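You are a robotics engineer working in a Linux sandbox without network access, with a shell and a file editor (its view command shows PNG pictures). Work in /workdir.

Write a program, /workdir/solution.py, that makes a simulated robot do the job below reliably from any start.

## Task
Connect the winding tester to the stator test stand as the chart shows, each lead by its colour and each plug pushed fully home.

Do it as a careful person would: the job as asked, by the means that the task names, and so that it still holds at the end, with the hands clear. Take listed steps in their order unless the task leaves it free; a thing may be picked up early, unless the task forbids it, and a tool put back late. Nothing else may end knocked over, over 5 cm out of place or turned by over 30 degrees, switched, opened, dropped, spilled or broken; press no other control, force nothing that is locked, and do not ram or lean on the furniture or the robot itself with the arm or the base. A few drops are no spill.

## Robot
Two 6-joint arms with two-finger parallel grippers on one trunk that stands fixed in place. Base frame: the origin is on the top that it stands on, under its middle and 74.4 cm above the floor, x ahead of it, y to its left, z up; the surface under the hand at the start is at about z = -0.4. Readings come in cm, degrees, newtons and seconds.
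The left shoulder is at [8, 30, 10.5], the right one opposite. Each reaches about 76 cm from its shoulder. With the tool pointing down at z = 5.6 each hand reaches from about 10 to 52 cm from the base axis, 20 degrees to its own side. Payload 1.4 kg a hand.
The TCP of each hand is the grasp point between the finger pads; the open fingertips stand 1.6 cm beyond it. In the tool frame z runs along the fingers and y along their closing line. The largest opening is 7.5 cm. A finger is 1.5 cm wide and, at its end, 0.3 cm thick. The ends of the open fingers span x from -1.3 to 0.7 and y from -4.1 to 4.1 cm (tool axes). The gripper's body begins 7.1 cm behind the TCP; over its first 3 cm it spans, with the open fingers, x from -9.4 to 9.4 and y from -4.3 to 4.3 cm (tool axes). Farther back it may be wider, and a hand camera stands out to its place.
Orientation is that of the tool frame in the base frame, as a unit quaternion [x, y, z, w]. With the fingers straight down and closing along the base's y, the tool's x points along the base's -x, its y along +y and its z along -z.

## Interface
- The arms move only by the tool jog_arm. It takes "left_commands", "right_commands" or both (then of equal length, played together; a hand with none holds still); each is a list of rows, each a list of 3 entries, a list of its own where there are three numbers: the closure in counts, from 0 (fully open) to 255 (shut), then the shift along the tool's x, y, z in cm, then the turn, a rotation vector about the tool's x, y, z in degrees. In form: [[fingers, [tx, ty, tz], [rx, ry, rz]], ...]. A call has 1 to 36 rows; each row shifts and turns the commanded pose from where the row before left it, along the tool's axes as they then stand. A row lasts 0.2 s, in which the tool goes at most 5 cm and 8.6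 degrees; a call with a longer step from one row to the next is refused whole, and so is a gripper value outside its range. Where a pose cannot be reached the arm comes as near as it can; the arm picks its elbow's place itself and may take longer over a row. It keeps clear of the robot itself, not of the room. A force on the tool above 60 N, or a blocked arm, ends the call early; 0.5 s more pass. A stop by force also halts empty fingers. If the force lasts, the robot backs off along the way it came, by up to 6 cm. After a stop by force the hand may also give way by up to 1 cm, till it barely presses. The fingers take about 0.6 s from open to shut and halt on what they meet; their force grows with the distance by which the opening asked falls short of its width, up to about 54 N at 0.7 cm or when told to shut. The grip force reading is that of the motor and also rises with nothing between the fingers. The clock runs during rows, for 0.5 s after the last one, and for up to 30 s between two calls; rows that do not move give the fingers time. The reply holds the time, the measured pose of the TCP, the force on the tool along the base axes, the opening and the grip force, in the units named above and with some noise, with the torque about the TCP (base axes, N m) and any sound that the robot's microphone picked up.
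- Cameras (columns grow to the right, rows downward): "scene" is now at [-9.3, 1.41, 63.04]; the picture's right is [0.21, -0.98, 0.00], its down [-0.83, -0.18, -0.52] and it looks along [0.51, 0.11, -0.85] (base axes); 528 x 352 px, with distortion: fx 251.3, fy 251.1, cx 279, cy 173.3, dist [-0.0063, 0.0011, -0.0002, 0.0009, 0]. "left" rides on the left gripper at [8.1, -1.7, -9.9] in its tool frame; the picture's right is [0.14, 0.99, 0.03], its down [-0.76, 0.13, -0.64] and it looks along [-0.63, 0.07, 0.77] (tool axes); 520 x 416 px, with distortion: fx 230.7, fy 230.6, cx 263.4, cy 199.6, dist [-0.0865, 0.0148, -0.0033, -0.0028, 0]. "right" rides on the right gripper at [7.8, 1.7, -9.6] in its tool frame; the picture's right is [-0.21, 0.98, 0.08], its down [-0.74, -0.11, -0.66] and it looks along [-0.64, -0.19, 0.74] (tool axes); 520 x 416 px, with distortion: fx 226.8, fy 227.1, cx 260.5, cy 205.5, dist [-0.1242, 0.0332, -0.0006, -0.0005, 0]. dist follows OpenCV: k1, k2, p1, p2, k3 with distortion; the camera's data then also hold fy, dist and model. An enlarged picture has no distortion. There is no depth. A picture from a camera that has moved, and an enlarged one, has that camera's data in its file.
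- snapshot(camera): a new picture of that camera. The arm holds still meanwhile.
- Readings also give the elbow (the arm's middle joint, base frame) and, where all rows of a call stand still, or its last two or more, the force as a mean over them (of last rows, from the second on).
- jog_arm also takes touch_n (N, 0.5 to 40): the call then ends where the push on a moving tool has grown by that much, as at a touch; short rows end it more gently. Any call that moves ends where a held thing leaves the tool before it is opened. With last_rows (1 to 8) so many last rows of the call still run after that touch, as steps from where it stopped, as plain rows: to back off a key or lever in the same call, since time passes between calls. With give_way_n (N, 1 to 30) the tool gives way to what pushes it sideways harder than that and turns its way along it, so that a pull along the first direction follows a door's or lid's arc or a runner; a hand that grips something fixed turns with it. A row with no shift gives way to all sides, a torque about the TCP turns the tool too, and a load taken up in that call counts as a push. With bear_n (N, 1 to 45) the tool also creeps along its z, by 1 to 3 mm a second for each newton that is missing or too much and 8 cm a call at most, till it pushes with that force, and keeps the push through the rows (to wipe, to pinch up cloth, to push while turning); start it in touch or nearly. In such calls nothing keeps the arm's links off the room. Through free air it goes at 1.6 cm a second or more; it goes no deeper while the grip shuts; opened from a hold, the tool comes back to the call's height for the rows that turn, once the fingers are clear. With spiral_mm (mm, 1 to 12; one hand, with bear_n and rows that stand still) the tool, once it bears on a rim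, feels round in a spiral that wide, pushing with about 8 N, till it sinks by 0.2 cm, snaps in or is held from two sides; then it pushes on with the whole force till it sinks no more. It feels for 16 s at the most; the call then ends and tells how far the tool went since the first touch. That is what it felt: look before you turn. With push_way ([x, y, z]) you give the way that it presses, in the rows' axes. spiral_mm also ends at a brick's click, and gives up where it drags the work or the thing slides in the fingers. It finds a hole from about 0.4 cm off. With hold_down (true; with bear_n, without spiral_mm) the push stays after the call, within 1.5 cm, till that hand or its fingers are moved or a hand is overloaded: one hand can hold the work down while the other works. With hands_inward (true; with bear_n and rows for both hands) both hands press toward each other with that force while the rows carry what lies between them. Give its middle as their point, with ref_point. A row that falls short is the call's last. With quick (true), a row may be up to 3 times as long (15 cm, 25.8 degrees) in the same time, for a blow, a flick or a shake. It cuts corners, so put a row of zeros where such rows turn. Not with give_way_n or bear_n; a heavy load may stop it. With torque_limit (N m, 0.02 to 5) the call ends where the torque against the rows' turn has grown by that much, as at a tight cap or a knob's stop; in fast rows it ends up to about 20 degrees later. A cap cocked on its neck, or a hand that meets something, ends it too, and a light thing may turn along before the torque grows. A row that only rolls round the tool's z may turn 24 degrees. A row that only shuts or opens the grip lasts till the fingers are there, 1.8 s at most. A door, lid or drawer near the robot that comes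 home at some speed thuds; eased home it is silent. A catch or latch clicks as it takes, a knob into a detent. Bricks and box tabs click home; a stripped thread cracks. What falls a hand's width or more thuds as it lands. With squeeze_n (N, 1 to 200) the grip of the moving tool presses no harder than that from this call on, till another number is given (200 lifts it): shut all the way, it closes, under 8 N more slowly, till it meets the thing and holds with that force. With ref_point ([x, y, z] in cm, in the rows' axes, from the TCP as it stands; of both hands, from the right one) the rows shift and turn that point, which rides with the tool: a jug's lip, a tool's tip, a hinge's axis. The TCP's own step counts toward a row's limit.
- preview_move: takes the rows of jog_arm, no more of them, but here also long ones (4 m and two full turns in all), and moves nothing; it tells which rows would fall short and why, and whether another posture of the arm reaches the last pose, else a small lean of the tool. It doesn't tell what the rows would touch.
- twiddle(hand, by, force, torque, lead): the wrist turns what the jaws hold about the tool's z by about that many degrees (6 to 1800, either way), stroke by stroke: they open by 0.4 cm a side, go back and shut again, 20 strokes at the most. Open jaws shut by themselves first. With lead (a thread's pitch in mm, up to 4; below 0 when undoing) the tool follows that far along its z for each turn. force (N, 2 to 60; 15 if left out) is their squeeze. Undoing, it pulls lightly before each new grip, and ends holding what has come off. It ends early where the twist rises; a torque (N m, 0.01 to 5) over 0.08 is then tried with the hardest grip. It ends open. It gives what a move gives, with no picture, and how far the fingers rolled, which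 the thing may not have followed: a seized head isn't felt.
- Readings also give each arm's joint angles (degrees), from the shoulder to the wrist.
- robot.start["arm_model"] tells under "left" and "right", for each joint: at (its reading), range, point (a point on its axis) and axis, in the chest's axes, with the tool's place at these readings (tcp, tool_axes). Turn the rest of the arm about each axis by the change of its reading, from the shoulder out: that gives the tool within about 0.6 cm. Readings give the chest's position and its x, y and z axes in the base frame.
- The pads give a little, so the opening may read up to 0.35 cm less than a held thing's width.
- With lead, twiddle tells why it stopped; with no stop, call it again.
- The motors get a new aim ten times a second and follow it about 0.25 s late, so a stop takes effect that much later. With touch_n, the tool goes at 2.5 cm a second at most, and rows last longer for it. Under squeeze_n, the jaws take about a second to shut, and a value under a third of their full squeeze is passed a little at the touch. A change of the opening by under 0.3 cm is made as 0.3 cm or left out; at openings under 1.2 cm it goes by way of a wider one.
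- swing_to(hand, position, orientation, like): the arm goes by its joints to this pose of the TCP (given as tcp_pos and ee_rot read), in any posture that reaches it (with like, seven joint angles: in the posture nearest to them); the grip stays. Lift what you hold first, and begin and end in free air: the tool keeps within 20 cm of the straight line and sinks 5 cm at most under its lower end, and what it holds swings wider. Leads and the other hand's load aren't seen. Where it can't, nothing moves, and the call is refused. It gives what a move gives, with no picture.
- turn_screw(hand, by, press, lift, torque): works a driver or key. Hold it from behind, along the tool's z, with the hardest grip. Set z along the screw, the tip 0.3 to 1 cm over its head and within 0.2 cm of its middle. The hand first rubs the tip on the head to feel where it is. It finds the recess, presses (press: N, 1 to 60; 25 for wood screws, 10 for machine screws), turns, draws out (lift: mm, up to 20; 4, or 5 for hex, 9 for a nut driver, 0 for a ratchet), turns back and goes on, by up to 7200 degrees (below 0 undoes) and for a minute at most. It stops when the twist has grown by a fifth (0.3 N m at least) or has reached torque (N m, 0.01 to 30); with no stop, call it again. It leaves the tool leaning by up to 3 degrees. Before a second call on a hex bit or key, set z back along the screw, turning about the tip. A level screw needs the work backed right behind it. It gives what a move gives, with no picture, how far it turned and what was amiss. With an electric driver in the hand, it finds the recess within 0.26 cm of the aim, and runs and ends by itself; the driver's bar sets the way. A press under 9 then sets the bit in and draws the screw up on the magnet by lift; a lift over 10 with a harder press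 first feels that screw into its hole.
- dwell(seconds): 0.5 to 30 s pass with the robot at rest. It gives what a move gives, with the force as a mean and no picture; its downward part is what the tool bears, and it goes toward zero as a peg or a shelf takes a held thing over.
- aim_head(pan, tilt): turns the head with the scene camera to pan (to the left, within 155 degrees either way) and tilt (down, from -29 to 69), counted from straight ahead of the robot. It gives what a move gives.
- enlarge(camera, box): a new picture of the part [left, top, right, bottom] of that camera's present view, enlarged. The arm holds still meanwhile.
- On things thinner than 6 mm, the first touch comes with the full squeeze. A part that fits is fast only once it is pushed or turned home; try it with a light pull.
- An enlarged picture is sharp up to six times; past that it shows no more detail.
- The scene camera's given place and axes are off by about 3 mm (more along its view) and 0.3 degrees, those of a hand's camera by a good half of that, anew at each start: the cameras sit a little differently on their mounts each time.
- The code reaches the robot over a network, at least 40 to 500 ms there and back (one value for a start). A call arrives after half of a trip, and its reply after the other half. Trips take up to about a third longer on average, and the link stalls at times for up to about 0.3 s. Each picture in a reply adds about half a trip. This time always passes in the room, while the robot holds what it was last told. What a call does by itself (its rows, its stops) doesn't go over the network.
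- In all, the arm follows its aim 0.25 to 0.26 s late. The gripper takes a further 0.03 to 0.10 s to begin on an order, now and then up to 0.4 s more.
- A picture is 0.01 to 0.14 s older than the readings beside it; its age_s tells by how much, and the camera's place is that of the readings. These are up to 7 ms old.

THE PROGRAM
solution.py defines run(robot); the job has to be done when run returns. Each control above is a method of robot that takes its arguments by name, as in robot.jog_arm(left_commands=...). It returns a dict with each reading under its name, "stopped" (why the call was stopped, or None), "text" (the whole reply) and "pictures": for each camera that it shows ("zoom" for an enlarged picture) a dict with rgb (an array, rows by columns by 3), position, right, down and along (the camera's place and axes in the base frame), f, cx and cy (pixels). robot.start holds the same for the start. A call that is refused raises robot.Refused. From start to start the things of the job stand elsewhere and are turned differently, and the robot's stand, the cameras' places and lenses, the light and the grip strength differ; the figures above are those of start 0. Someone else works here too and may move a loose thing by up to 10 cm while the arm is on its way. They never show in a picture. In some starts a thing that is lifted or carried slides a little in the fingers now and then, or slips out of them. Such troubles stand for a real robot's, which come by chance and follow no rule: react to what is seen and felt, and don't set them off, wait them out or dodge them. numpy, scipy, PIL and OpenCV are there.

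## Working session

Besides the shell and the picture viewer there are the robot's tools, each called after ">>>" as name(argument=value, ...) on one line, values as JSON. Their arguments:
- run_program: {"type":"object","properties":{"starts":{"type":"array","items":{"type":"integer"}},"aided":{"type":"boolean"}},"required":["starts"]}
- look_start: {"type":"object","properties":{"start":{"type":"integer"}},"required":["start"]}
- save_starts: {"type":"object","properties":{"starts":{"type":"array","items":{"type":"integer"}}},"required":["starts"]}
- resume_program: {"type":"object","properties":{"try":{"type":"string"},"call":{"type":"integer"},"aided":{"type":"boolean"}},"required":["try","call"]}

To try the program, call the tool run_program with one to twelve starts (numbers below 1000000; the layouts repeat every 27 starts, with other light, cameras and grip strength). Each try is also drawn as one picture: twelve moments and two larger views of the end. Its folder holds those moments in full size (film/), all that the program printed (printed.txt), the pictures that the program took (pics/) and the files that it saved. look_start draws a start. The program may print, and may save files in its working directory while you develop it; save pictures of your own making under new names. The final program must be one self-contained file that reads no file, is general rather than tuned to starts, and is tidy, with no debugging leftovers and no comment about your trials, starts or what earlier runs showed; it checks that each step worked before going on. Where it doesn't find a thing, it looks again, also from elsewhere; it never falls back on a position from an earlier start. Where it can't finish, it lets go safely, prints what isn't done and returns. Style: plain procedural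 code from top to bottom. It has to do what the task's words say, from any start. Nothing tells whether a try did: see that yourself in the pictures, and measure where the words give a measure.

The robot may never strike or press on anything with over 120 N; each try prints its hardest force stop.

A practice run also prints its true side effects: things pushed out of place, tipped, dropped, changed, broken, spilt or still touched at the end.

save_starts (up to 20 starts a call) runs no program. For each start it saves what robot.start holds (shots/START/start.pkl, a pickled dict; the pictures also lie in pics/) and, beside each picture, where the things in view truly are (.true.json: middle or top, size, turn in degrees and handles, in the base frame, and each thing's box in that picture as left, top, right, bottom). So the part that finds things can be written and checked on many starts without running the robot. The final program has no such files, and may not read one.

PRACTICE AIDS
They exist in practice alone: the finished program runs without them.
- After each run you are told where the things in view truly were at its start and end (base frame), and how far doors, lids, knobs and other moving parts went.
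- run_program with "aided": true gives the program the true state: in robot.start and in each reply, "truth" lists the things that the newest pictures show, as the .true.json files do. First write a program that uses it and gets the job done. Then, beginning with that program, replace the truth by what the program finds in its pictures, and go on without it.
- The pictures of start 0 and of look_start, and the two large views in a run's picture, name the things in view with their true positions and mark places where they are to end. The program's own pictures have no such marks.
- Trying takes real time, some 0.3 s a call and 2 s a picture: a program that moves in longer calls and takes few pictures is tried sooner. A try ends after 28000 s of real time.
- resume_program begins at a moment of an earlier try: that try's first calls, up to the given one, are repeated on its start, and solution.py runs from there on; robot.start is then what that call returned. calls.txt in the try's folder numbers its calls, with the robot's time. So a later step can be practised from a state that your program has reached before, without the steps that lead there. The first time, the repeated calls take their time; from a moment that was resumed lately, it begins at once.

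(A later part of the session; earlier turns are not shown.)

```bash
cd /workdir && cat parts/90_job.py parts/80_freeing.py
```

```text
# ---------------------------------------------------------------- the job

def standing_out(cell, device, colour, view):
    """How far a plug stands out of its socket in a view of the panel, or None if it isn't there."""
    home = socket_places(device)[device["sockets"][colour]] - [PLUG_HALF[0] * cell["scale"], 0, 0], np.eye(3)
    pose, quality = max((fit_plug(cell, view, colour, shifted(home, [-out, 0, 0]), [0.4, 0.03, 0.01, 8, 0.5, 0.5], 0.2,
                                  front=0.3) for out in (0.0, 0.5, 1.0)), key=lambda fit: fit[1])
    note("seat", device["kind"], colour, device["plugged"][colour], home[0][0] - pose[0][0], quality)  #DBG
    return home[0][0] - pose[0][0] if quality > 0.12 else None


def look_round(cell):
    """With the hands out of the way, sees where the devices and the leads now are. Gives a view of each panel."""
    for hand in HANDS:
        park(cell, hand)
    views = [follow_device(cell, device) for device in cell["devices"].values()]
    map_leads(cell)
    return views


def check_seats(cell):
    """Looks at the plugs that have snapped home and doubts those that no longer look it."""
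    for device, view in zip(cell["devices"].values(), look_round(cell)):
        for colour, state in device["plugged"].items() if view else ():
            out = standing_out(cell, device, colour, view)
            if state == "home" and (loose_plugs(cell, colour, 1, 1.55) if out is None else out > 0.4):
                note("!! DOUBT", colour, device["kind"], out)  #DBG
                device["plugged"][colour] = "doubted"


def straying(pose, goal):
    """How far a pose has slid from another on the bench, with six degrees of turn counting as a cm."""
    change = gap(pose, goal)
    return max(np.linalg.norm(change[:2]), abs(change[5]) / 6)


def stand_astray(cell):
    poses = cell["devices"]["stand"]["pose"], cell["stand_place"]
    return straying(*(nudge(pose, [DEVICE_DEPTH / 2, 0, 0, 0, 0, 0]) for pose in poses)) > ASTRAY


def put_back(cell):
    """Takes the stand by its stator and draws it back to where it stood."""
    stand = cell["devices"]["stand"]
    holds = {hand: stator_hold(cell, hand, (-10, 0, 10, 20)) for hand in HANDS}
    hand = max(HANDS, key=lambda each: holds[each][0])
    arm, hold = cell[hand], holds[hand][1]
    note("== BACK", hand, bool(hold), gap(stand["pose"], cell["stand_place"])[[0, 1, 5]].round(1))  #DBG
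    if not hold:
        return
    if take_hold(cell, hand, hold):
        tool = tool_pose(cell, hand)
        change = gap(tool, chain(cell["stand_place"], chain(invert(stand["pose"]), tool))) * [1, 1, 0, 0, 0, 1]
        goals = [(tool[0] + share * change[:3], turn(share * change[3:]) @ tool[1]) for share in (1, 0.7, 0.4, 0)]
        path, room = solve(arm["fitted"], goals)
        goal, joints = goals[np.argmax(room > 0)], path[np.argmax(room > 0)]
        for _ in range(8):
            aim = arm["aim"] + 0.7 * (joints - read_joints(cell, hand))
            aim = np.clip(aim, joints - PULLING_LAG, joints + PULLING_LAG)
            if straying(tool_pose(cell, hand), goal) < 0.7 or not drive(cell, hand, [aim], 0.4, rest=2):
                break
            note("backing", gap(tool_pose(cell, hand), goal), arm["aim"] - read_joints(cell, hand))  #DBG
    leave_hold(cell, hand, hold)
    look_round(cell)
    note("!! back", gap(stand["pose"], cell["stand_place"])[[0, 1, 5]].round(1))  #DBG


def open_devices(cell, colour):
    """The devices that still lack this lead, from left to right."""
    return sorted((device for device in cell["devices"].values() if colour not in device["plugged"]),
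                  key=lambda device: -device["pose"][0][1])


def unfinished(cell, colour):
    return [device for device in cell["devices"].values() if device["plugged"].get(colour) not in ("home", "proved")]


def hanging_loop(cell, colour):
    """Points along the loop in which a lead will lie once it is connected, and its slack."""
    first, last = (socket_pose(device, colour, device["pose"]) for device in cell["devices"].values())
    slack = CABLE_LENGTH - np.linalg.norm(first[0] - last[0])
    out, share = [-12 - slack / 2, 0, 0], np.linspace(0, 1, 40)
    weights = np.stack([(1 - share) ** 3, 3 * share * (1 - share) ** 2, 3 * share ** 2 * (1 - share), share ** 3], -1)
    return weights @ [first[0], place(first, out), place(last, out), last[0]], slack


def next_lead(cell, setbacks, layings):
    """The lead to go on with: a begun one first, then one near the devices whose loop buries no loose plugs."""
    left = [colour for colour in COLOURS if unfinished(cell, colour) and setbacks[colour] < MOST_SETBACKS]
    plugs = {colour: [pose[0] for _, pose in likely_plugs(cell, colour)[:len(open_devices(cell, colour))]]
             for colour in left}

    def buries(colour, other):
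        loop, _ = hanging_loop(cell, colour)
        return sum(np.exp(-np.sum((loop - plug)[:, :2] ** 2, axis=1).min() / 20) for plug in plugs[other])

    def rank(colour):
        count = len(open_devices(cell, colour))
        ahead = max((place(invert(device["pose"]), plug)[0] + plug[0]
                     for plug in plugs[colour] for device in cell["devices"].values()), default=0)
        harm = sum(buries(colour, other) - buries(other, colour) for other in left)
        return (setbacks[colour] // (6 if count == 1 else 3), count, not layings[colour],
                harm - ahead / 50 - hanging_loop(cell, colour)[1] / 40)

    return min(left, key=rank, default=None)


def plan_end(cell, device, colour, plug):
    """Merit, picking hand, grip and plugging hand for one end of a lead. The grip is None for the plugging grip."""
    plugger = plugging_hand(cell, device, colour)
    if ready_to_plug(cell, plugger, colour, plug):
        return np.inf, plugger, None, plugger
    return *(choose_grip(cell, [plugger, OTHER[plugger]], colour, plug) or (-np.inf, None, None)), plugger


def advance_lead(cell, colour, layings):
    """Plugs one end of a lead in, or lays it ready for that. False if neither came off."""
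    for device in unfinished(cell, colour):
        if colour in device["plugged"]:
            return press_again(cell, plugging_hand(cell, device, colour), device, colour)
    devices = open_devices(cell, colour)
    plugs = sorted(seek_plugs(cell, colour, len(devices)), key=lambda plug: -plug[0][1])
    if len(plugs) < len(devices):
        devices = [min(devices, key=lambda device: abs(device["pose"][0][1] - plug[0][1])) for plug in plugs]
    plans = [(*plan_end(cell, device, colour, plug), device, plug) for device, plug in zip(devices, plugs)]
    _, hand, grip, plugger, device, plug = max(plans, key=lambda plan: plan[0], default=[None] * 6)
    if not hand:
        note("!! no way", colour, len(plugs))  #DBG
        tug_lead(cell, colour)
        return False
    note("== PLUG", colour, device["kind"], hand, plugger, "direct" if not grip else "flip" if grip[1][1, 1] < 0 else "fwd")  #DBG
    done = False
    plug = take(cell, hand, colour, plug, grip or plugging_grip(cell))
    if plug:
        slip_out(cell, hand, colour, plug)
    if plug and lift(cell, hand):
        spots = free_spots(cell, colour, plug)
        spring = np.sign(heading(plug[1][:, 0])) * min(20 + 12 * layings[colour], 50)
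        usable = hand == plugger and holds_plug(cell, hand, SQUARELY) and cell[hand]["held"][1][1, 1] > 0
        spot = usable and grip and choose_spot(cell, hand, spots, hand, [plugging_grip(cell)], 0)
        if not usable or grip and not spot:
            layings[colour] += 1
            done = lay_ready(cell, hand, spots, plugger, spring) and layings[colour] < 3
        elif not grip or set_down(cell, hand, spot) and tip_back(cell, hand, colour) and lift(cell, hand):
            layings[colour] = 0
            done = plug_in(cell, hand, device, colour)
            if cell[hand]["held"] and holds_plug(cell, hand):
                lay_ready(cell, hand, spots, plugger, spring)
    let_go(cell, hand)
    return done


def learn_work_place(cell):
    """Finds the devices, reads the chart and learns where the hands truly are. Tells what is amiss, or None."""
    if not survey_devices(cell):
        return "the tester and the test stand were not both found"
    if not read_chart(cell):
        return "the chart could not be read"
    for hand in HANDS:
        cell[hand]["sightings"] = []
        placed = calibrate(cell, hand) or calibrate(cell, hand)
        park(cell, hand)
        if not placed:
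            return f"the {hand} hand's camera did not find the panels"
    return None


def free_leads(cell):
    """Draws out any lead that a device stands on. True if there was one, so that the device now stands otherwise."""
    for count in range(4):
        look_round(cell)
        pinned = pinned_lead(cell)
        if not pinned or count == 3:
            return count > 0
        pull_free(cell, *pinned)


def connect_leads(cell):
    """Goes from lead to lead, with a look round after each step, till all are home or none can be helped."""
    setbacks, layings, returns = dict.fromkeys(COLOURS, 0), dict.fromkeys(COLOURS, 0), 0
    for _ in range(MOST_STEPS):
        look_round(cell)
        if stand_astray(cell) and returns < 4:
            put_back(cell)
            returns += 1
        if not next_lead(cell, setbacks, layings):
            check_seats(cell)
        colour = next_lead(cell, setbacks, layings)
        if checkpoint(cell) or sum(setbacks.values()) > 13: break  #DBG
        if not colour:
            break
        if not advance_lead(cell, colour, layings):
            note("SETBACK", colour)  #DBG
            setbacks[colour] += 1
            if setbacks[colour] % 3 == 0 and open_devices(cell, colour):
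                look_round(cell)
                tug_lead(cell, colour)
        elif not layings[colour]:
            for hand in HANDS:
                cell[hand]["tried"] = []
    for hand in HANDS:
        park(cell, hand)


def run(robot):
    cell = {"robot": robot, "reply": robot.start, "table": BENCH_LEVEL, "devices": {}, "snaps": 0,
            "lenses": {camera: as_view(picture) for camera, picture in robot.start["pictures"].items()}}
    for hand in HANDS:
        cell[hand] = new_arm(robot.start, hand)
    for hand in HANDS:
        park(cell, hand)
    amiss = learn_work_place(cell) or free_leads(cell) and learn_work_place(cell)
    if amiss:
        print(f"Not done: no lead is connected, because {amiss}.")
        return
    connect_leads(cell)
    for colour in COLOURS:
        for device in unfinished(cell, colour):
            print(f"Not done: the {colour} lead is not home in the {device['kind']}.")
# ---------------------------------------------------------------- leads that are caught

def silhouette(cell, device):
    """The part of the map that a device covers, as the head camera sees it."""
    eye = cell["lenses"]["scene"]["pose"][0]
    covered = np.zeros(cell["maps"]["black"].shape, np.uint8)
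    for pose, low, high in device_boxes(device):
        rays = place(pose, list(itertools.product(*zip(low, high)))) - eye
        corners = map_pixels(eye + rays * (lying_height(cell) - eye[2]) / rays[:, 2:])
        cv2.fillConvexPoly(covered, cv2.convexHull(corners.round().astype(np.int32)), 1)
    return covered > 0


def pinned_lead(cell):
    """The colour of a lead that runs in under a device and comes out elsewhere, and that device; or None."""
    devices = list(cell["devices"].values())
    distances = [distance_to(silhouette(cell, device)) for device in devices]
    for colour, (device, away) in itertools.product(sorted(COLOURS, key="black".__eq__), zip(devices, distances)):
        depth = place(invert(device["pose"]), map_points(0))[..., 0]
        on_bench = (np.min(distances, axis=0) > 0.3) | (depth < 0.2)
        shown = lead_patches(cell, colour) & (depth < 0.9 * DEVICE_DEPTH) & on_bench
        pieces, _ = ndimage.label(ndimage.binary_dilation(shown, iterations=6))
        holding = {pieces[tuple(map_pixels(pose[0])[::-1].astype(int))]: score
                   for score, pose in likely_plugs(cell, colour)[:2]}
        ends = [piece for piece in np.unique(pieces[shown & (away < 2.0)])
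                if away[pieces == piece].max() > 3.5 or holding.get(piece, 0) > 1.0]
        if len(ends) > 1 and len(holding) > 1:
            return colour, device
    return None


def brace(cell, hand, device):
    """Leans shut fingers lightly on the top of a device's panel. False if the hand doesn't get there."""
    arm, ahead = cell[hand], device["pose"][1][:, 0]
    nose = FINGER_CORNER - [FINGER_SLOPE[1][0], 0, 0]
    spots = [(0, SIDE[hand] * aside, PANEL_HEIGHT[device["kind"]] - 1.3) for aside in (0, 2.2, 6.6)]
    tools = [(point - axes @ nose, axes) for point in on_device(device, spots)
             for axes in (hand_axes(heading(ahead) - SIDE[hand] * 20, tilt) for tilt in (52, 64))]
    joints, room = solve(arm["fitted"], tools)
    tool, joints = tools[np.argmax(room > 6)], joints[np.argmax(room > 6)]
    aim = strained(arm, joints, nose, BRACING * ahead, np.sign(inward_rates(arm, joints, device["pose"])))
    arm["opening"] = 0.0
    note("brace", room)  #DBG
    return (room.max() > 6 and travel(cell, hand, shifted(tool, 1.5 * UP - 3 * ahead))
            and glide(cell, hand, shifted(tool, -ahead), 1.0, within=0.15) and drive(cell, hand, [aim], 0.4))


def heave(cell, hand):
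    """Pulls up on the gripped stator till the stand rises a little, or as hard as the hand may."""
    arm, tool = cell[hand], tool_pose(cell, hand)
    joints = solve(arm["fitted"], [shifted(tool, 0.8 * UP)])[0][0]
    for force in np.arange(4, HEAVING + 1):
        lifting = drive(cell, hand, [strained(arm, joints, PAD, force * UP)], 0.6, rest=2)
        note("heave", force, gap(tool, tool_pose(cell, hand)))  #DBG
        if not lifting or tool_pose(cell, hand)[0][2] > tool[0][2] + 0.9:
            break


def draw_out(cell, hand, device, spot):
    """Pulls the gripped plug away from the device and lays it on the spot."""
    tool = tool_pose(cell, hand)
    ahead, aside, _ = place(invert(device["pose"]), tool[0])
    cell[hand]["most_lag"] = PULLING_LAG
    set_fingers(cell, hand, 0.0)
    if glide(cell, hand, shifted(tool, device["pose"][1] @ [min(-5 - ahead, 0), np.sign(aside), 1.5])):
        set_down(cell, hand, spot)
    cell[hand]["most_lag"] = SNAG_LAG
    relax(cell, hand)
    snapshot(cell, "scene")  #DBG


def pull_free(cell, colour, device):
    """Draws a lead out from under the front of a device. The other hand lifts the device or holds it back."""
    plugs = sorted(loose_plugs(cell, colour, 2), key=lambda plug: -place(invert(device["pose"]), plug[0])[0])
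    for plug, far_plug in zip(plugs, plugs[::-1]):
        hand = HANDS[int(place(invert(device["pose"]), plug[0])[1] < 0)]
        option = choose_grip(cell, [hand], colour, plug)
        if option:
            break
    else:
        return
    grip, other, spot = option[2], OTHER[hand], None
    note("== FREE", colour, hand)  #DBG
    if take(cell, hand, colour, plug, grip):
        positions, axes, cost = free_spots(cell, colour, plug)
        short = np.linalg.norm(plug[0] - far_plug[0]) + 3 - np.linalg.norm(positions - far_plug[0], axis=1)
        behind = place(invert(device["pose"]), positions)[:, 0] + 13
        spots = positions, axes, cost + 0.5 * np.maximum(short, 0) + np.maximum(behind, 0)
        spot = choose_spot(cell, hand, spots, hand, [grip], 0)
    if not spot:
        let_go(cell, hand)
        return
    hold = device["kind"] == "stand" and stator_hold(cell, other, (-10, 0, 10))[1]
    if hold:
        if take_hold(cell, other, hold):
            resting = read_joints(cell, other)
            heave(cell, other)
            draw_out(cell, hand, device, spot)
            drive(cell, other, [resting], 0.3, rest=2)
        let_go(cell, hand)
        leave_hold(cell, other, hold)
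    else:
        braced = brace(cell, other, device)
        note("!! braced", braced)  #DBG
        draw_out(cell, hand, device, spot)
        let_go(cell, hand)
        if braced:
            relax(cell, other, pace=0.4)
            glide(cell, other, shifted(tool_pose(cell, other), -5 * device["pose"][1][:, 0]))


def tug_lead(cell, colour):
    """Takes a lead by its cable, near a loose end, and draws that end toward the middle of the bench."""
    shown = lead_patches(cell, colour)
    covered = ndimage.binary_opening(shown, np.ones((9, 9)))
    for device in cell["devices"].values():
        covered |= silhouette(cell, device)
    points = map_points(lying_height(cell))[shown & ~ndimage.binary_dilation(covered, iterations=40)][::8]
    poses = [(point, turn([0, 0, heading(np.linalg.svd(points[apart < 1.5] - point)[2][0]) + flip]))
             for point, apart in zip(points[::3], cdist(points[::3], points)) for flip in (0, 180)]
    if not poses:
        return
    points, middle = np.array([pose[0] for pose in poses]), np.array([*BENCH_MIDDLE, lying_height(cell)])
    ends = [pose[0] for _, pose in likely_plugs(cell, colour)[:1]]
    merits = 2 * np.minimum(sample(room_on_bench(cell, colour), map_pixels(points)), 2.0)
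    merits += 0.15 * (-cdist(points, ends)[:, 0] if ends else cdist(points, [middle])[:, 0])
    for device in cell["devices"].values():
        if colour in device["plugged"]:
            merits -= np.maximum(20 - cdist(points, [socket_pose(device, colour, device["pose"])[0]])[:, 0], 0)
    tools = [shifted(chain(pose, grip_pose(cell, hand_axes(0, 0))), -0.75 * UP) for pose in poses]
    merits = [merits - 3 * times_tried(cell, hand, tools) + 10 * (ease(cell, hand, tools) > 0.6) for hand in HANDS]
    side, best = np.unravel_index(np.argmax(merits), np.shape(merits))
    hand, tool = HANDS[side], tools[best]
    note("== TUG", colour, hand, tool[0].round())  #DBG
    cell[hand]["tried"].append(tool)
    cell[hand]["opening"] = PICK_OPENING + 0.6
    if travel(cell, hand, raised(tool, HOVER)) and glide(cell, hand, tool, 0.7, within=0.2):
        if 0.1 < set_fingers(cell, hand, 0.0, GENTLE_SQUEEZE) < 0.7 and glide(cell, hand, raised(tool, 3.0)):
            way = middle - points[best]
            path, room = solve(cell[hand]["fitted"], [shifted(tool, 3 * UP + step * unit(way)) for step in (3, 6, 9)])
            carry(cell, hand, path[room > 0], 1.5)
            glide(cell, hand, shifted(tool_pose(cell, hand), -2 * UP))
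        note("!! tugged", cell["reply"][hand + "_width"])  #DBG
    let_go(cell, hand)
```

>>> run_program(starts=[78,72,73,74,76,77,79,80])

```text
start 78: the program ran to its end; ended at 2081 s after 1145 calls; force stops 0; side effects: none; picture: runs/045_start78/film.png
truly, at the start (base frame, cm): red test lead middle [23.6, 7.9, -0.3]; red plug middle [29.5, 31.2, 0.0], turned 11.0 degrees; red plug middle [14.0, -12.0, 0.0], turned -153.0 degrees; yellow test lead middle [20.2, -0.6, -0.3]; yellow plug middle [21.3, 24.5, 0.0], turned -80.0 degrees; yellow plug middle [18.9, -25.9, 0.0], turned -41.0 degrees; blue test lead middle [35.0, -4.6, -0.3]; blue plug middle [37.6, 18.9, 0.0], turned -140.0 degrees; blue plug middle [31.3, -28.4, 0.0], turned 166.0 degrees; black test lead middle [28.3, -5.9, -0.4]; black plug middle [31.7, 19.7, 0.0], turned -59.0 degrees; black plug middle [28.4, -31.3, 0.0], turned -32.0 degrees; green test lead middle [36.0, -14.8, -0.4]; green plug middle [35.4, 11.2, 0.0], turned 143.0 degrees; green plug middle [36.9, -40.7, 0.0], turned -4.0 degrees; stator test stand middle [44.6, -24.0, 6.1], turned -88.0 degrees
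truly, at the end (base frame, cm): red test lead middle [31.8, -1.4, 1.0]; red plug middle [44.6, 15.2, 3.0], turned -88.0 degrees; red plug middle [38.3, -20.0, 3.1], turned -89.0 degrees; yellow test lead middle [31.3, -5.8, 1.1]; yellow plug middle [44.3, 11.1, 3.0], turned -87.0 degrees; yellow plug middle [38.2, -24.1, 3.1], turned 46.0 degrees; blue test lead middle [31.7, -9.1, 0.7]; blue plug middle [43.9, 7.1, 3.0], turned -92.0 degrees; blue plug middle [38.3, -28.2, 3.0], turned -94.0 degrees; black test lead middle [31.1, -14.3, 1.0]; black plug middle [43.4, 3.0, 3.0], turned -88.0 degrees; black plug middle [38.3, -32.2, 3.0], turned -107.0 degrees; green test lead middle [31.0, -12.6, 1.0]; green plug middle [43.0, -1.0, 3.0], turned -92.0 degrees; green plug middle [38.3, -16.0, 3.0], turned -96.0 degrees; phase separator middle [26.2, 51.9, 4.0], turned -96.0 degrees

start 72: the program ran to its end; ended at 2286 s after 1389 calls; force stops 0; side effects: none; picture: runs/045_start72/film.png
truly, at the start (base frame, cm): red test lead middle [36.3, 0.5, -0.1]; red plug middle [40.5, 23.7, 0.2], turned 30.0 degrees; red plug middle [26.3, -22.3, 0.2], turned 169.0 degrees; yellow test lead middle [18.3, 3.0, -0.2]; yellow plug middle [19.5, 26.7, 0.2], turned -52.0 degrees; yellow plug middle [14.1, -20.4, 0.2], turned -43.0 degrees; blue test lead middle [44.2, 0.3, -0.1]; blue plug middle [47.5, 25.7, 0.2], turned -1.0 degrees; blue plug middle [40.7, -25.1, 0.2], turned -54.0 degrees; black test lead middle [23.4, 1.5, -0.2]; black plug middle [28.0, 23.2, 0.2], turned -84.0 degrees; black plug middle [19.2, -22.6, 0.2], turned -37.0 degrees; green test lead middle [37.4, -9.9, -0.1]; green plug middle [40.4, 13.0, 0.2], turned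 -17.0 degrees; green plug middle [31.8, -33.2, 0.2], turned -146.0 degrees; stator test stand middle [50.5, -23.9, 6.6], turned -92.0 degrees
truly, at the end (base frame, cm): red test lead middle [32.9, -2.6, 1.1]; red plug middle [44.4, 11.9, 3.4], turned -81.0 degrees; red plug middle [43.1, -19.3, 3.4], turned 113.0 degrees; yellow test lead middle [32.1, -7.6, 1.3]; yellow plug middle [44.8, 7.7, 3.4], turned -84.0 degrees; yellow plug middle [42.9, -23.6, 3.4], turned 111.0 degrees; blue test lead middle [33.4, -10.2, 2.5]; blue plug middle [45.0, 3.4, 3.4], turned 95.0 degrees; blue plug middle [42.8, -27.8, 3.4], turned 87.0 degrees; black test lead middle [32.7, -15.6, 1.1]; black plug middle [45.5, -0.8, 3.4], turned 94.0 degrees; black plug middle [42.6, -32.1, 3.4], turned 100.0 degrees; green test lead middle [35.5, -8.9, 1.9]; green plug middle [45.8, -5.0, 3.4], turned 95.0 degrees; green plug middle [43.2, -15.1, 3.4], turned 155.0 degrees; phase separator middle [24.8, 50.1, 4.1], turned -98.0 degrees

start 73: the program ran to its end; ended at 306 s after 226 calls; force stops 0; side effects: none; picture: runs/045_start73/film.png
truly, at the start (base frame, cm): red test lead middle [29.7, -4.0, -0.5]; red plug middle [36.6, 19.6, -0.1], turned 0.0 degrees; red plug middle [23.6, -28.7, -0.1], turned 27.0 degrees; yellow test lead middle [19.4, -13.1, -0.5]; yellow plug middle [23.2, 10.5, -0.1], turned -163.0 degrees; blue test lead middle [42.2, 0.8, -0.4]; blue plug middle [52.3, 24.2, -0.1], turned 34.0 degrees; blue plug middle [32.1, -22.9, -0.1], turned -45.0 degrees; black test lead middle [26.6, -0.7, -0.5]; black plug middle [30.9, 25.1, -0.1], turned 153.0 degrees; black plug middle [22.3, -26.4, -0.1], turned -71.0 degrees;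 green test lead middle [36.3, -8.8, -0.5]; green plug middle [39.5, 13.6, -0.1], turned 151.0 degrees; green plug middle [30.1, -31.8, -0.1], turned -41.0 degrees; stator test stand middle [45.6, -28.4, 6.4], turned -101.0 degrees; phase separator middle [28.3, 51.4, 4.1], turned -98.0 degrees
truly, at the end (base frame, cm): red test lead middle [29.7, -4.0, -0.5]; red plug middle [36.6, 19.6, -0.1], turned 2.0 degrees; red plug middle [23.6, -28.7, -0.1], turned 17.0 degrees; yellow test lead middle [19.4, -13.1, -0.5]; yellow plug middle [23.2, 10.5, -0.1], turned -163.0 degrees; yellow plug middle [18.6, -36.0, -0.1], turned -155.0 degrees; blue test lead middle [41.4, 0.9, -0.4]; blue plug middle [52.3, 24.2, -0.1], turned 25.0 degrees; blue plug middle [31.9, -23.4, -0.1], turned -140.0 degrees; black test lead middle [26.6, -0.7, -0.5]; black plug middle [30.9, 25.1, -0.1], turned 153.0 degrees; black plug middle [22.3, -26.4, -0.1], turned -71.0 degrees; green test lead middle [34.4, -13.5, 0.7]; green plug middle [43.4, -4.5, 3.1], turned -87.0 degrees; green plug middle [31.3, -32.3, 0.2], turned -160.0 degrees; stator test stand middle [45.6, -28.4, 6.4], turned -101.0 degrees
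, in advance_lead
    plug = take(cell, hand, colour, plug, grip or plugging_grip(cell))
  File "solution.py", line 1456, in take
    if not plug or not glide(cell, hand, raised(tool_on(cell, hand, plug, planned, grip), 2.4), within=0.15):
                                                ~~~~~~~^^^^^^^^^^^^^^^^^^^^^^^^^^^^^^^^^
  File "solution.py", line 1416, in tool_on
    if roll: note("!! rolled", round(rolled), round(roll), np.r_[ease(cell, hand, tools[:3]) > 0, True].argmax())  #DBG
                                     ^^^^^^
NameError: name 'rolled' is not defined. Did you mean: 'roll'?

start 74: the program ran to its end; ended at 1150 s after 804 calls; force stops 0; side effects: none; picture: runs/045_start74/film.png
truly, at the start (base frame, cm): red test lead middle [28.0, -1.7, 0.0]; red plug middle [30.1, 23.9, 0.4], turned 173.0 degrees; red plug middle [19.2, -24.8, 0.4], turned -53.0 degrees; yellow test lead middle [21.7, 7.7, 0.3]; yellow plug middle [15.7, 31.2, 0.4], turned -174.0 degrees; yellow plug middle [21.7, -13.5, 0.4], turned -61.0 degrees; blue test lead middle [35.2, -9.1, 0.1]; blue plug middle [34.1, 16.0, 0.4], turned -6.0 degrees; blue plug middle [33.7, -34.3, 0.4], turned -70.0 degrees; black test lead middle [20.2, 8.6, 0.2]; black plug middle [28.7, 27.6, 0.4], turned -112.0 degrees; black plug middle [16.8, -14.8, 0.4], turned -37.0 degrees; green test lead middle [34.6, -4.9, 0.0]; green plug middle [39.0, 20.1, 0.4], turned -135.0 degrees; green plug middle [29.3, -29.5, 0.4], turned -32.0 degrees; stator test stand middle [44.8, -24.4, 6.6], turned -87.0 degrees
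truly, at the end (base frame, cm): red test lead middle [32.8, -1.3, 2.1]; red plug middle [43.2, 18.0, 3.5], turned -89.0 degrees; red plug middle [37.2, -20.7, 3.5], turned -90.0 degrees; yellow test lead middle [31.9, -5.2, 2.1]; yellow plug middle [42.9, 13.9, 3.5], turned -86.0 degrees; yellow plug middle [37.5, -24.7, 3.5], turned 139.0 degrees; blue test lead middle [32.3, -9.0, 1.3]; blue plug middle [42.6, 9.8, 3.5], turned -89.0 degrees; blue plug middle [37.7, -28.8, 3.5], turned -105.0 degrees; black test lead middle [31.6, -13.1, 2.4]; black plug middle [42.4, 5.8, 3.5], turned -86.0 degrees; black plug middle [37.9, -32.9, 3.5], turned -148.0 degrees; green test lead middle [28.0, -5.0, 1.0]; green plug middle [42.1, 1.7, 3.5], turned -89.0 degrees; green plug middle [37.1, -16.6, 3.5], turned 135.0 degrees; phase separator middle [28.3, 52.9, 4.6], turned -99.0 degrees

start 76: the program ran to its end; ended at 1081 s after 696 calls; force stops 0; side effects: none; picture: runs/045_start76/film.png
truly, at the start (base frame, cm): red test lead middle [39.5, 1.3, -0.3]; red plug middle [49.0, 25.6, -0.1], turned 150.0 degrees; red plug middle [32.6, -23.5, -0.1], turned -97.0 degrees; yellow test lead middle [21.4, 6.7, -0.5]; yellow plug middle [25.2, 30.3, -0.1], turned -35.0 degrees; yellow plug middle [14.8, -16.0, -0.1], turned -91.0 degrees; blue test lead middle [36.7, -14.8, -0.5]; blue plug middle [44.6, 9.5, -0.1], turned -120.0 degrees; blue plug middle [30.7, -40.2, -0.1], turned -21.0 degrees; black test lead middle [30.9, -5.2, -0.5]; black plug middle [31.0, 19.7, -0.1], turned -130.0 degrees; black plug middle [20.2, -27.4, -0.1], turned -95.0 degrees; green test lead middle [32.1, -10.4, -0.3]; green plug middle [36.4, 13.8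, -0.1], turned -108.0 degrees; green plug middle [22.8, -31.9, -0.1], turned -129.0 degrees; stator test stand middle [45.6, -25.8, 6.1], turned -113.0 degrees
truly, at the end (base frame, cm): red test lead middle [33.3, -1.3, 1.7]; red plug middle [41.2, 10.5, 3.0], turned -76.0 degrees; red plug middle [41.6, -19.4, 3.0], turned 70.0 degrees; yellow test lead middle [21.4, 6.7, -0.5]; yellow plug middle [14.8, -16.0, -0.1], turned -92.0 degrees; blue test lead middle [28.5, -12.0, 0.8]; blue plug middle [42.6, 2.3, 3.0], turned -76.0 degrees; blue plug middle [38.2, -26.9, 3.0], turned -116.0 degrees; black test lead middle [30.7, -5.0, -0.5]; black plug middle [20.1, -27.5, -0.1], turned 83.0 degrees; green test lead middle [33.4, -9.4, 0.6]; green plug middle [23.7, -25.0, 0.2], turned 170.0 degrees; stator test stand middle [46.6, -26.2, 6.1], turned -115.0 degrees; winding tester middle [49.8, 3.5, 4.5], turned -81.0 degrees; connection chart middle [65.4, -19.9, 13.2], turned -104.0 degrees
, in advance_lead
    plug = take(cell, hand, colour, plug, grip or plugging_grip(cell))
  File "solution.py", line 1456, in take
    if not plug or not glide(cell, hand, raised(tool_on(cell, hand, plug, planned, grip), 2.4), within=0.15):
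                                                ~~~~~~~^^^^^^^^^^^^^^^^^^^^^^^^^^^^^^^^^
  File "solution.py", line 1416, in tool_on
    if roll: note("!! rolled", round(rolled), round(roll), np.r_[ease(cell, hand, tools[:3]) > 0, True].argmax())  #DBG
                                     ^^^^^^
NameError: name 'rolled' is not defined. Did you mean: 'roll'?

start 77: the program ran to its end; ended at 697 s after 493 calls; force stops 0; side effects: none; picture: runs/045_start77/film.png
truly, at the start (base frame, cm): red test lead middle [30.5, 0.5, -0.6]; red plug middle [27.6, 26.3, -0.3], turned -176.0 degrees; red plug middle [33.6, -25.3, -0.3], turned 11.0 degrees; yellow test lead middle [27.6, -16.5, -0.6]; yellow plug middle [18.3, 7.7, -0.3], turned 165.0 degrees; yellow plug middle [36.9, -40.8, -0.3], turned -136.0 degrees; blue test lead middle [38.5, 3.0, -0.5]; blue plug middle [38.6, 28.9, -0.3], turned 150.0 degrees; blue plug middle [35.5, -22.8, -0.3], turned -59.0 degrees; black test lead middle [25.3, -2.9, -0.6]; black plug middle [23.4, 22.1, -0.3], turned -150.0 degrees; black plug middle [26.3, -27.0, -0.3], turned -147.0 degrees; green test lead middle [37.2, -11.4, -0.5]; green plug middle [31.7, 12.9, -0.3], turned 12.0 degrees; green plug middle [41.7, -35.3, -0.3], turned -129.0 degrees; stator test stand middle [53.2, -15.6, 5.9], turned -95.0 degrees
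truly, at the end (base frame, cm): red test lead middle [30.5, 0.5, -0.6]; red plug middle [27.6, 26.3, -0.3], turned 161.0 degrees; yellow test lead middle [23.5, -13.1, 0.7]; yellow plug middle [13.5, -1.1, 0.0], turned 153.0 degrees; blue test lead middle [33.2, -2.4, 0.8]; blue plug middle [42.2, 13.2, 2.8], turned -85.0 degrees; black test lead middle [23.5, -2.2, -0.6]; black plug middle [23.9, 23.8, -0.3], turned 106.0 degrees; black plug middle [26.2, -27.7, -0.3], turned -113.0 degrees; green test lead middle [31.1, 1.4, 1.0]; green plug middle [40.8, 5.1, 2.8], turned -83.0 degrees; green plug middle [46.6, -6.8, 2.8], turned 90.0 degrees; phase separator middle [22.6, 47.5, 3.6], turned -83.0 degrees; phase separator middle [16.7, 46.8, 3.6], turned -83.0 degrees; phase separator middle [21.8, 53.2, 3.6], turned -83.0 degrees; phase separator middle [16.0, 52.4, 3.6], turned -83.0 degrees
, in advance_lead
    plug = take(cell, hand, colour, plug, grip or plugging_grip(cell))
  File "solution.py", line 1456, in take
    if not plug or not glide(cell, hand, raised(tool_on(cell, hand, plug, planned, grip), 2.4), within=0.15):
                                                ~~~~~~~^^^^^^^^^^^^^^^^^^^^^^^^^^^^^^^^^
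  File "solution.py", line 1416, in tool_on
    if roll: note("!! rolled", round(rolled), round(roll), np.r_[ease(cell, hand, tools[:3]) > 0, True].argmax())  #DBG
                                     ^^^^^^
NameError: name 'rolled' is not defined. Did you mean: 'roll'?

start 79: the program ran to its end; ended at 2006 s after 1077 calls; force stops 0; side effects: none; picture: runs/045_start79/film.png
truly, at the start (base frame, cm): red test lead middle [26.4, -0.9, -0.5]; red plug middle [28.7, 24.9, -0.1], turned -174.0 degrees; red plug middle [25.7, -26.7, -0.1], turned -18.0 degrees; yellow test lead middle [18.9, -19.9, -0.5]; yellow plug middle [14.0, 5.7, -0.1], turned 152.0 degrees; yellow plug middle [23.8, -45.6, -0.1], turned -154.0 degrees; blue test lead middle [35.9, -4.1, -0.4]; blue plug middle [39.8, 21.0, -0.1], turned -127.0 degrees; blue plug middle [30.9, -28.9, -0.1], turned 148.0 degrees; black test lead middle [18.1, -6.8, -0.4]; black plug middle [14.0, 18.2, -0.1], turned -155.0 degrees; black plug middle [17.5, -31.9, -0.1], turned -161.0 degrees; green test lead middle [33.5, -18.1, -0.5]; green plug middle [33.5, 8.0, -0.1], turned 167.0 degrees; green plug middle [33.8, -44.2, -0.1], turned -19.0 degrees; stator test stand middle [45.5, -26.3, 6.3], turned -86.0 degrees
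truly, at the end (base frame, cm): red test lead middle [31.6, -3.2, 1.7]; red plug middle [43.8, 13.4, 3.1], turned -95.0 degrees; red plug middle [38.6, -21.7, 3.1], turned -89.0 degrees; yellow test lead middle [31.0, -8.3, 1.3]; yellow plug middle [43.0, 9.2, 3.1], turned -96.0 degrees; yellow plug middle [38.6, -26.0, 3.1], turned -91.0 degrees; blue test lead middle [30.9, -11.5, 0.7]; blue plug middle [41.9, 5.0, 3.1], turned -93.0 degrees; blue plug middle [38.7, -30.3, 3.1], turned -95.0 degrees; black test lead middle [30.3, -15.7, 1.4]; black plug middle [41.0, 0.8, 3.1], turned -130.0 degrees; black plug middle [38.7, -34.6, 3.1], turned 107.0 degrees; green test lead middle [28.3, -12.2, 0.9]; green plug middle [40.2, -3.4, 3.1], turned -98.0 degrees; green plug middle [38.4, -17.4, 3.1], turned -92.0 degrees; phase separator middle [29.0, 44.3, 3.7], turned -95.0 degrees

start 80: the program ran to its end; ended at 881 s after 540 calls; force stops 0; side effects: none; picture: runs/045_start80/film.png
truly, at the start (base frame, cm): red test lead middle [25.5, 9.5, 0.2]; red plug middle [27.4, 34.6, 0.6], turned -154.0 degrees; red plug middle [27.1, -14.6, 0.6], turned 64.0 degrees; yellow test lead middle [16.8, 4.1, 0.2]; yellow plug middle [19.2, 23.7, 0.6], turned 40.0 degrees; yellow plug middle [13.3, -17.8, 0.6], turned -152.0 degrees; blue test lead middle [37.0, -6.0, 0.3]; blue plug middle [39.6, 19.9, 0.6], turned -7.0 degrees; blue plug middle [34.2, -31.9, 0.6], turned -39.0 degrees; black test lead middle [20.9, -0.9, 0.3]; black plug middle [32.2, 18.7, 0.6], turned -164.0 degrees; black plug middle [22.2, -26.3, 0.6], turned 82.0 degrees; green test lead middle [38.0, 1.4, 0.2]; green plug middle [42.5, 26.9, 0.6], turned -137.0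 degrees; green plug middle [32.6, -23.9, 0.6], turned -73.0 degrees; stator test stand middle [45.8, -16.7, 7.0], turned -105.0 degrees
truly, at the end (base frame, cm): red test lead middle [25.6, 9.6, 0.2]; red plug middle [27.3, 34.7, 0.6], turned -145.0 degrees; red plug middle [27.0, -14.8, 0.6], turned 55.0 degrees; yellow test lead middle [16.8, 4.1, 0.2]; yellow plug middle [19.3, 23.7, 0.6], turned 33.0 degrees; yellow plug middle [13.2, -17.9, 0.6], turned -153.0 degrees; blue test lead middle [32.5, -6.0, 0.3]; blue plug middle [38.1, 18.8, 0.6], turned -2.0 degrees; blue plug middle [35.2, -31.6, 0.6], turned 143.0 degrees; black test lead middle [21.0, -0.9, 0.3]; black plug middle [32.2, 19.1, 0.7], turned -159.0 degrees; black plug middle [22.2, -26.3, 0.6], turned 63.0 degrees; green test lead middle [35.8, 3.7, 2.8]; green plug middle [48.0, 4.7, 3.8], turned 91.0 degrees; green plug middle [40.7, -6.5, 3.8], turned 78.0 degrees; winding tester middle [55.5, 13.4, 5.3], turned -88.0 degrees
, in advance_lead
    plug = take(cell, hand, colour, plug, grip or plugging_grip(cell))
  File "solution.py", line 1456, in take
    if not plug or not glide(cell, hand, raised(tool_on(cell, hand, plug, planned, grip), 2.4), within=0.15):
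                                                ~~~~~~~^^^^^^^^^^^^^^^^^^^^^^^^^^^^^^^^^
  File "solution.py", line 1416, in tool_on
    if roll: note("!! rolled", round(rolled), round(roll), np.r_[ease(cell, hand, tools[:3]) > 0, True].argmax())  #DBG
                                     ^^^^^^
NameError: name 'rolled' is not defined. Did you mean: 'roll'?
```

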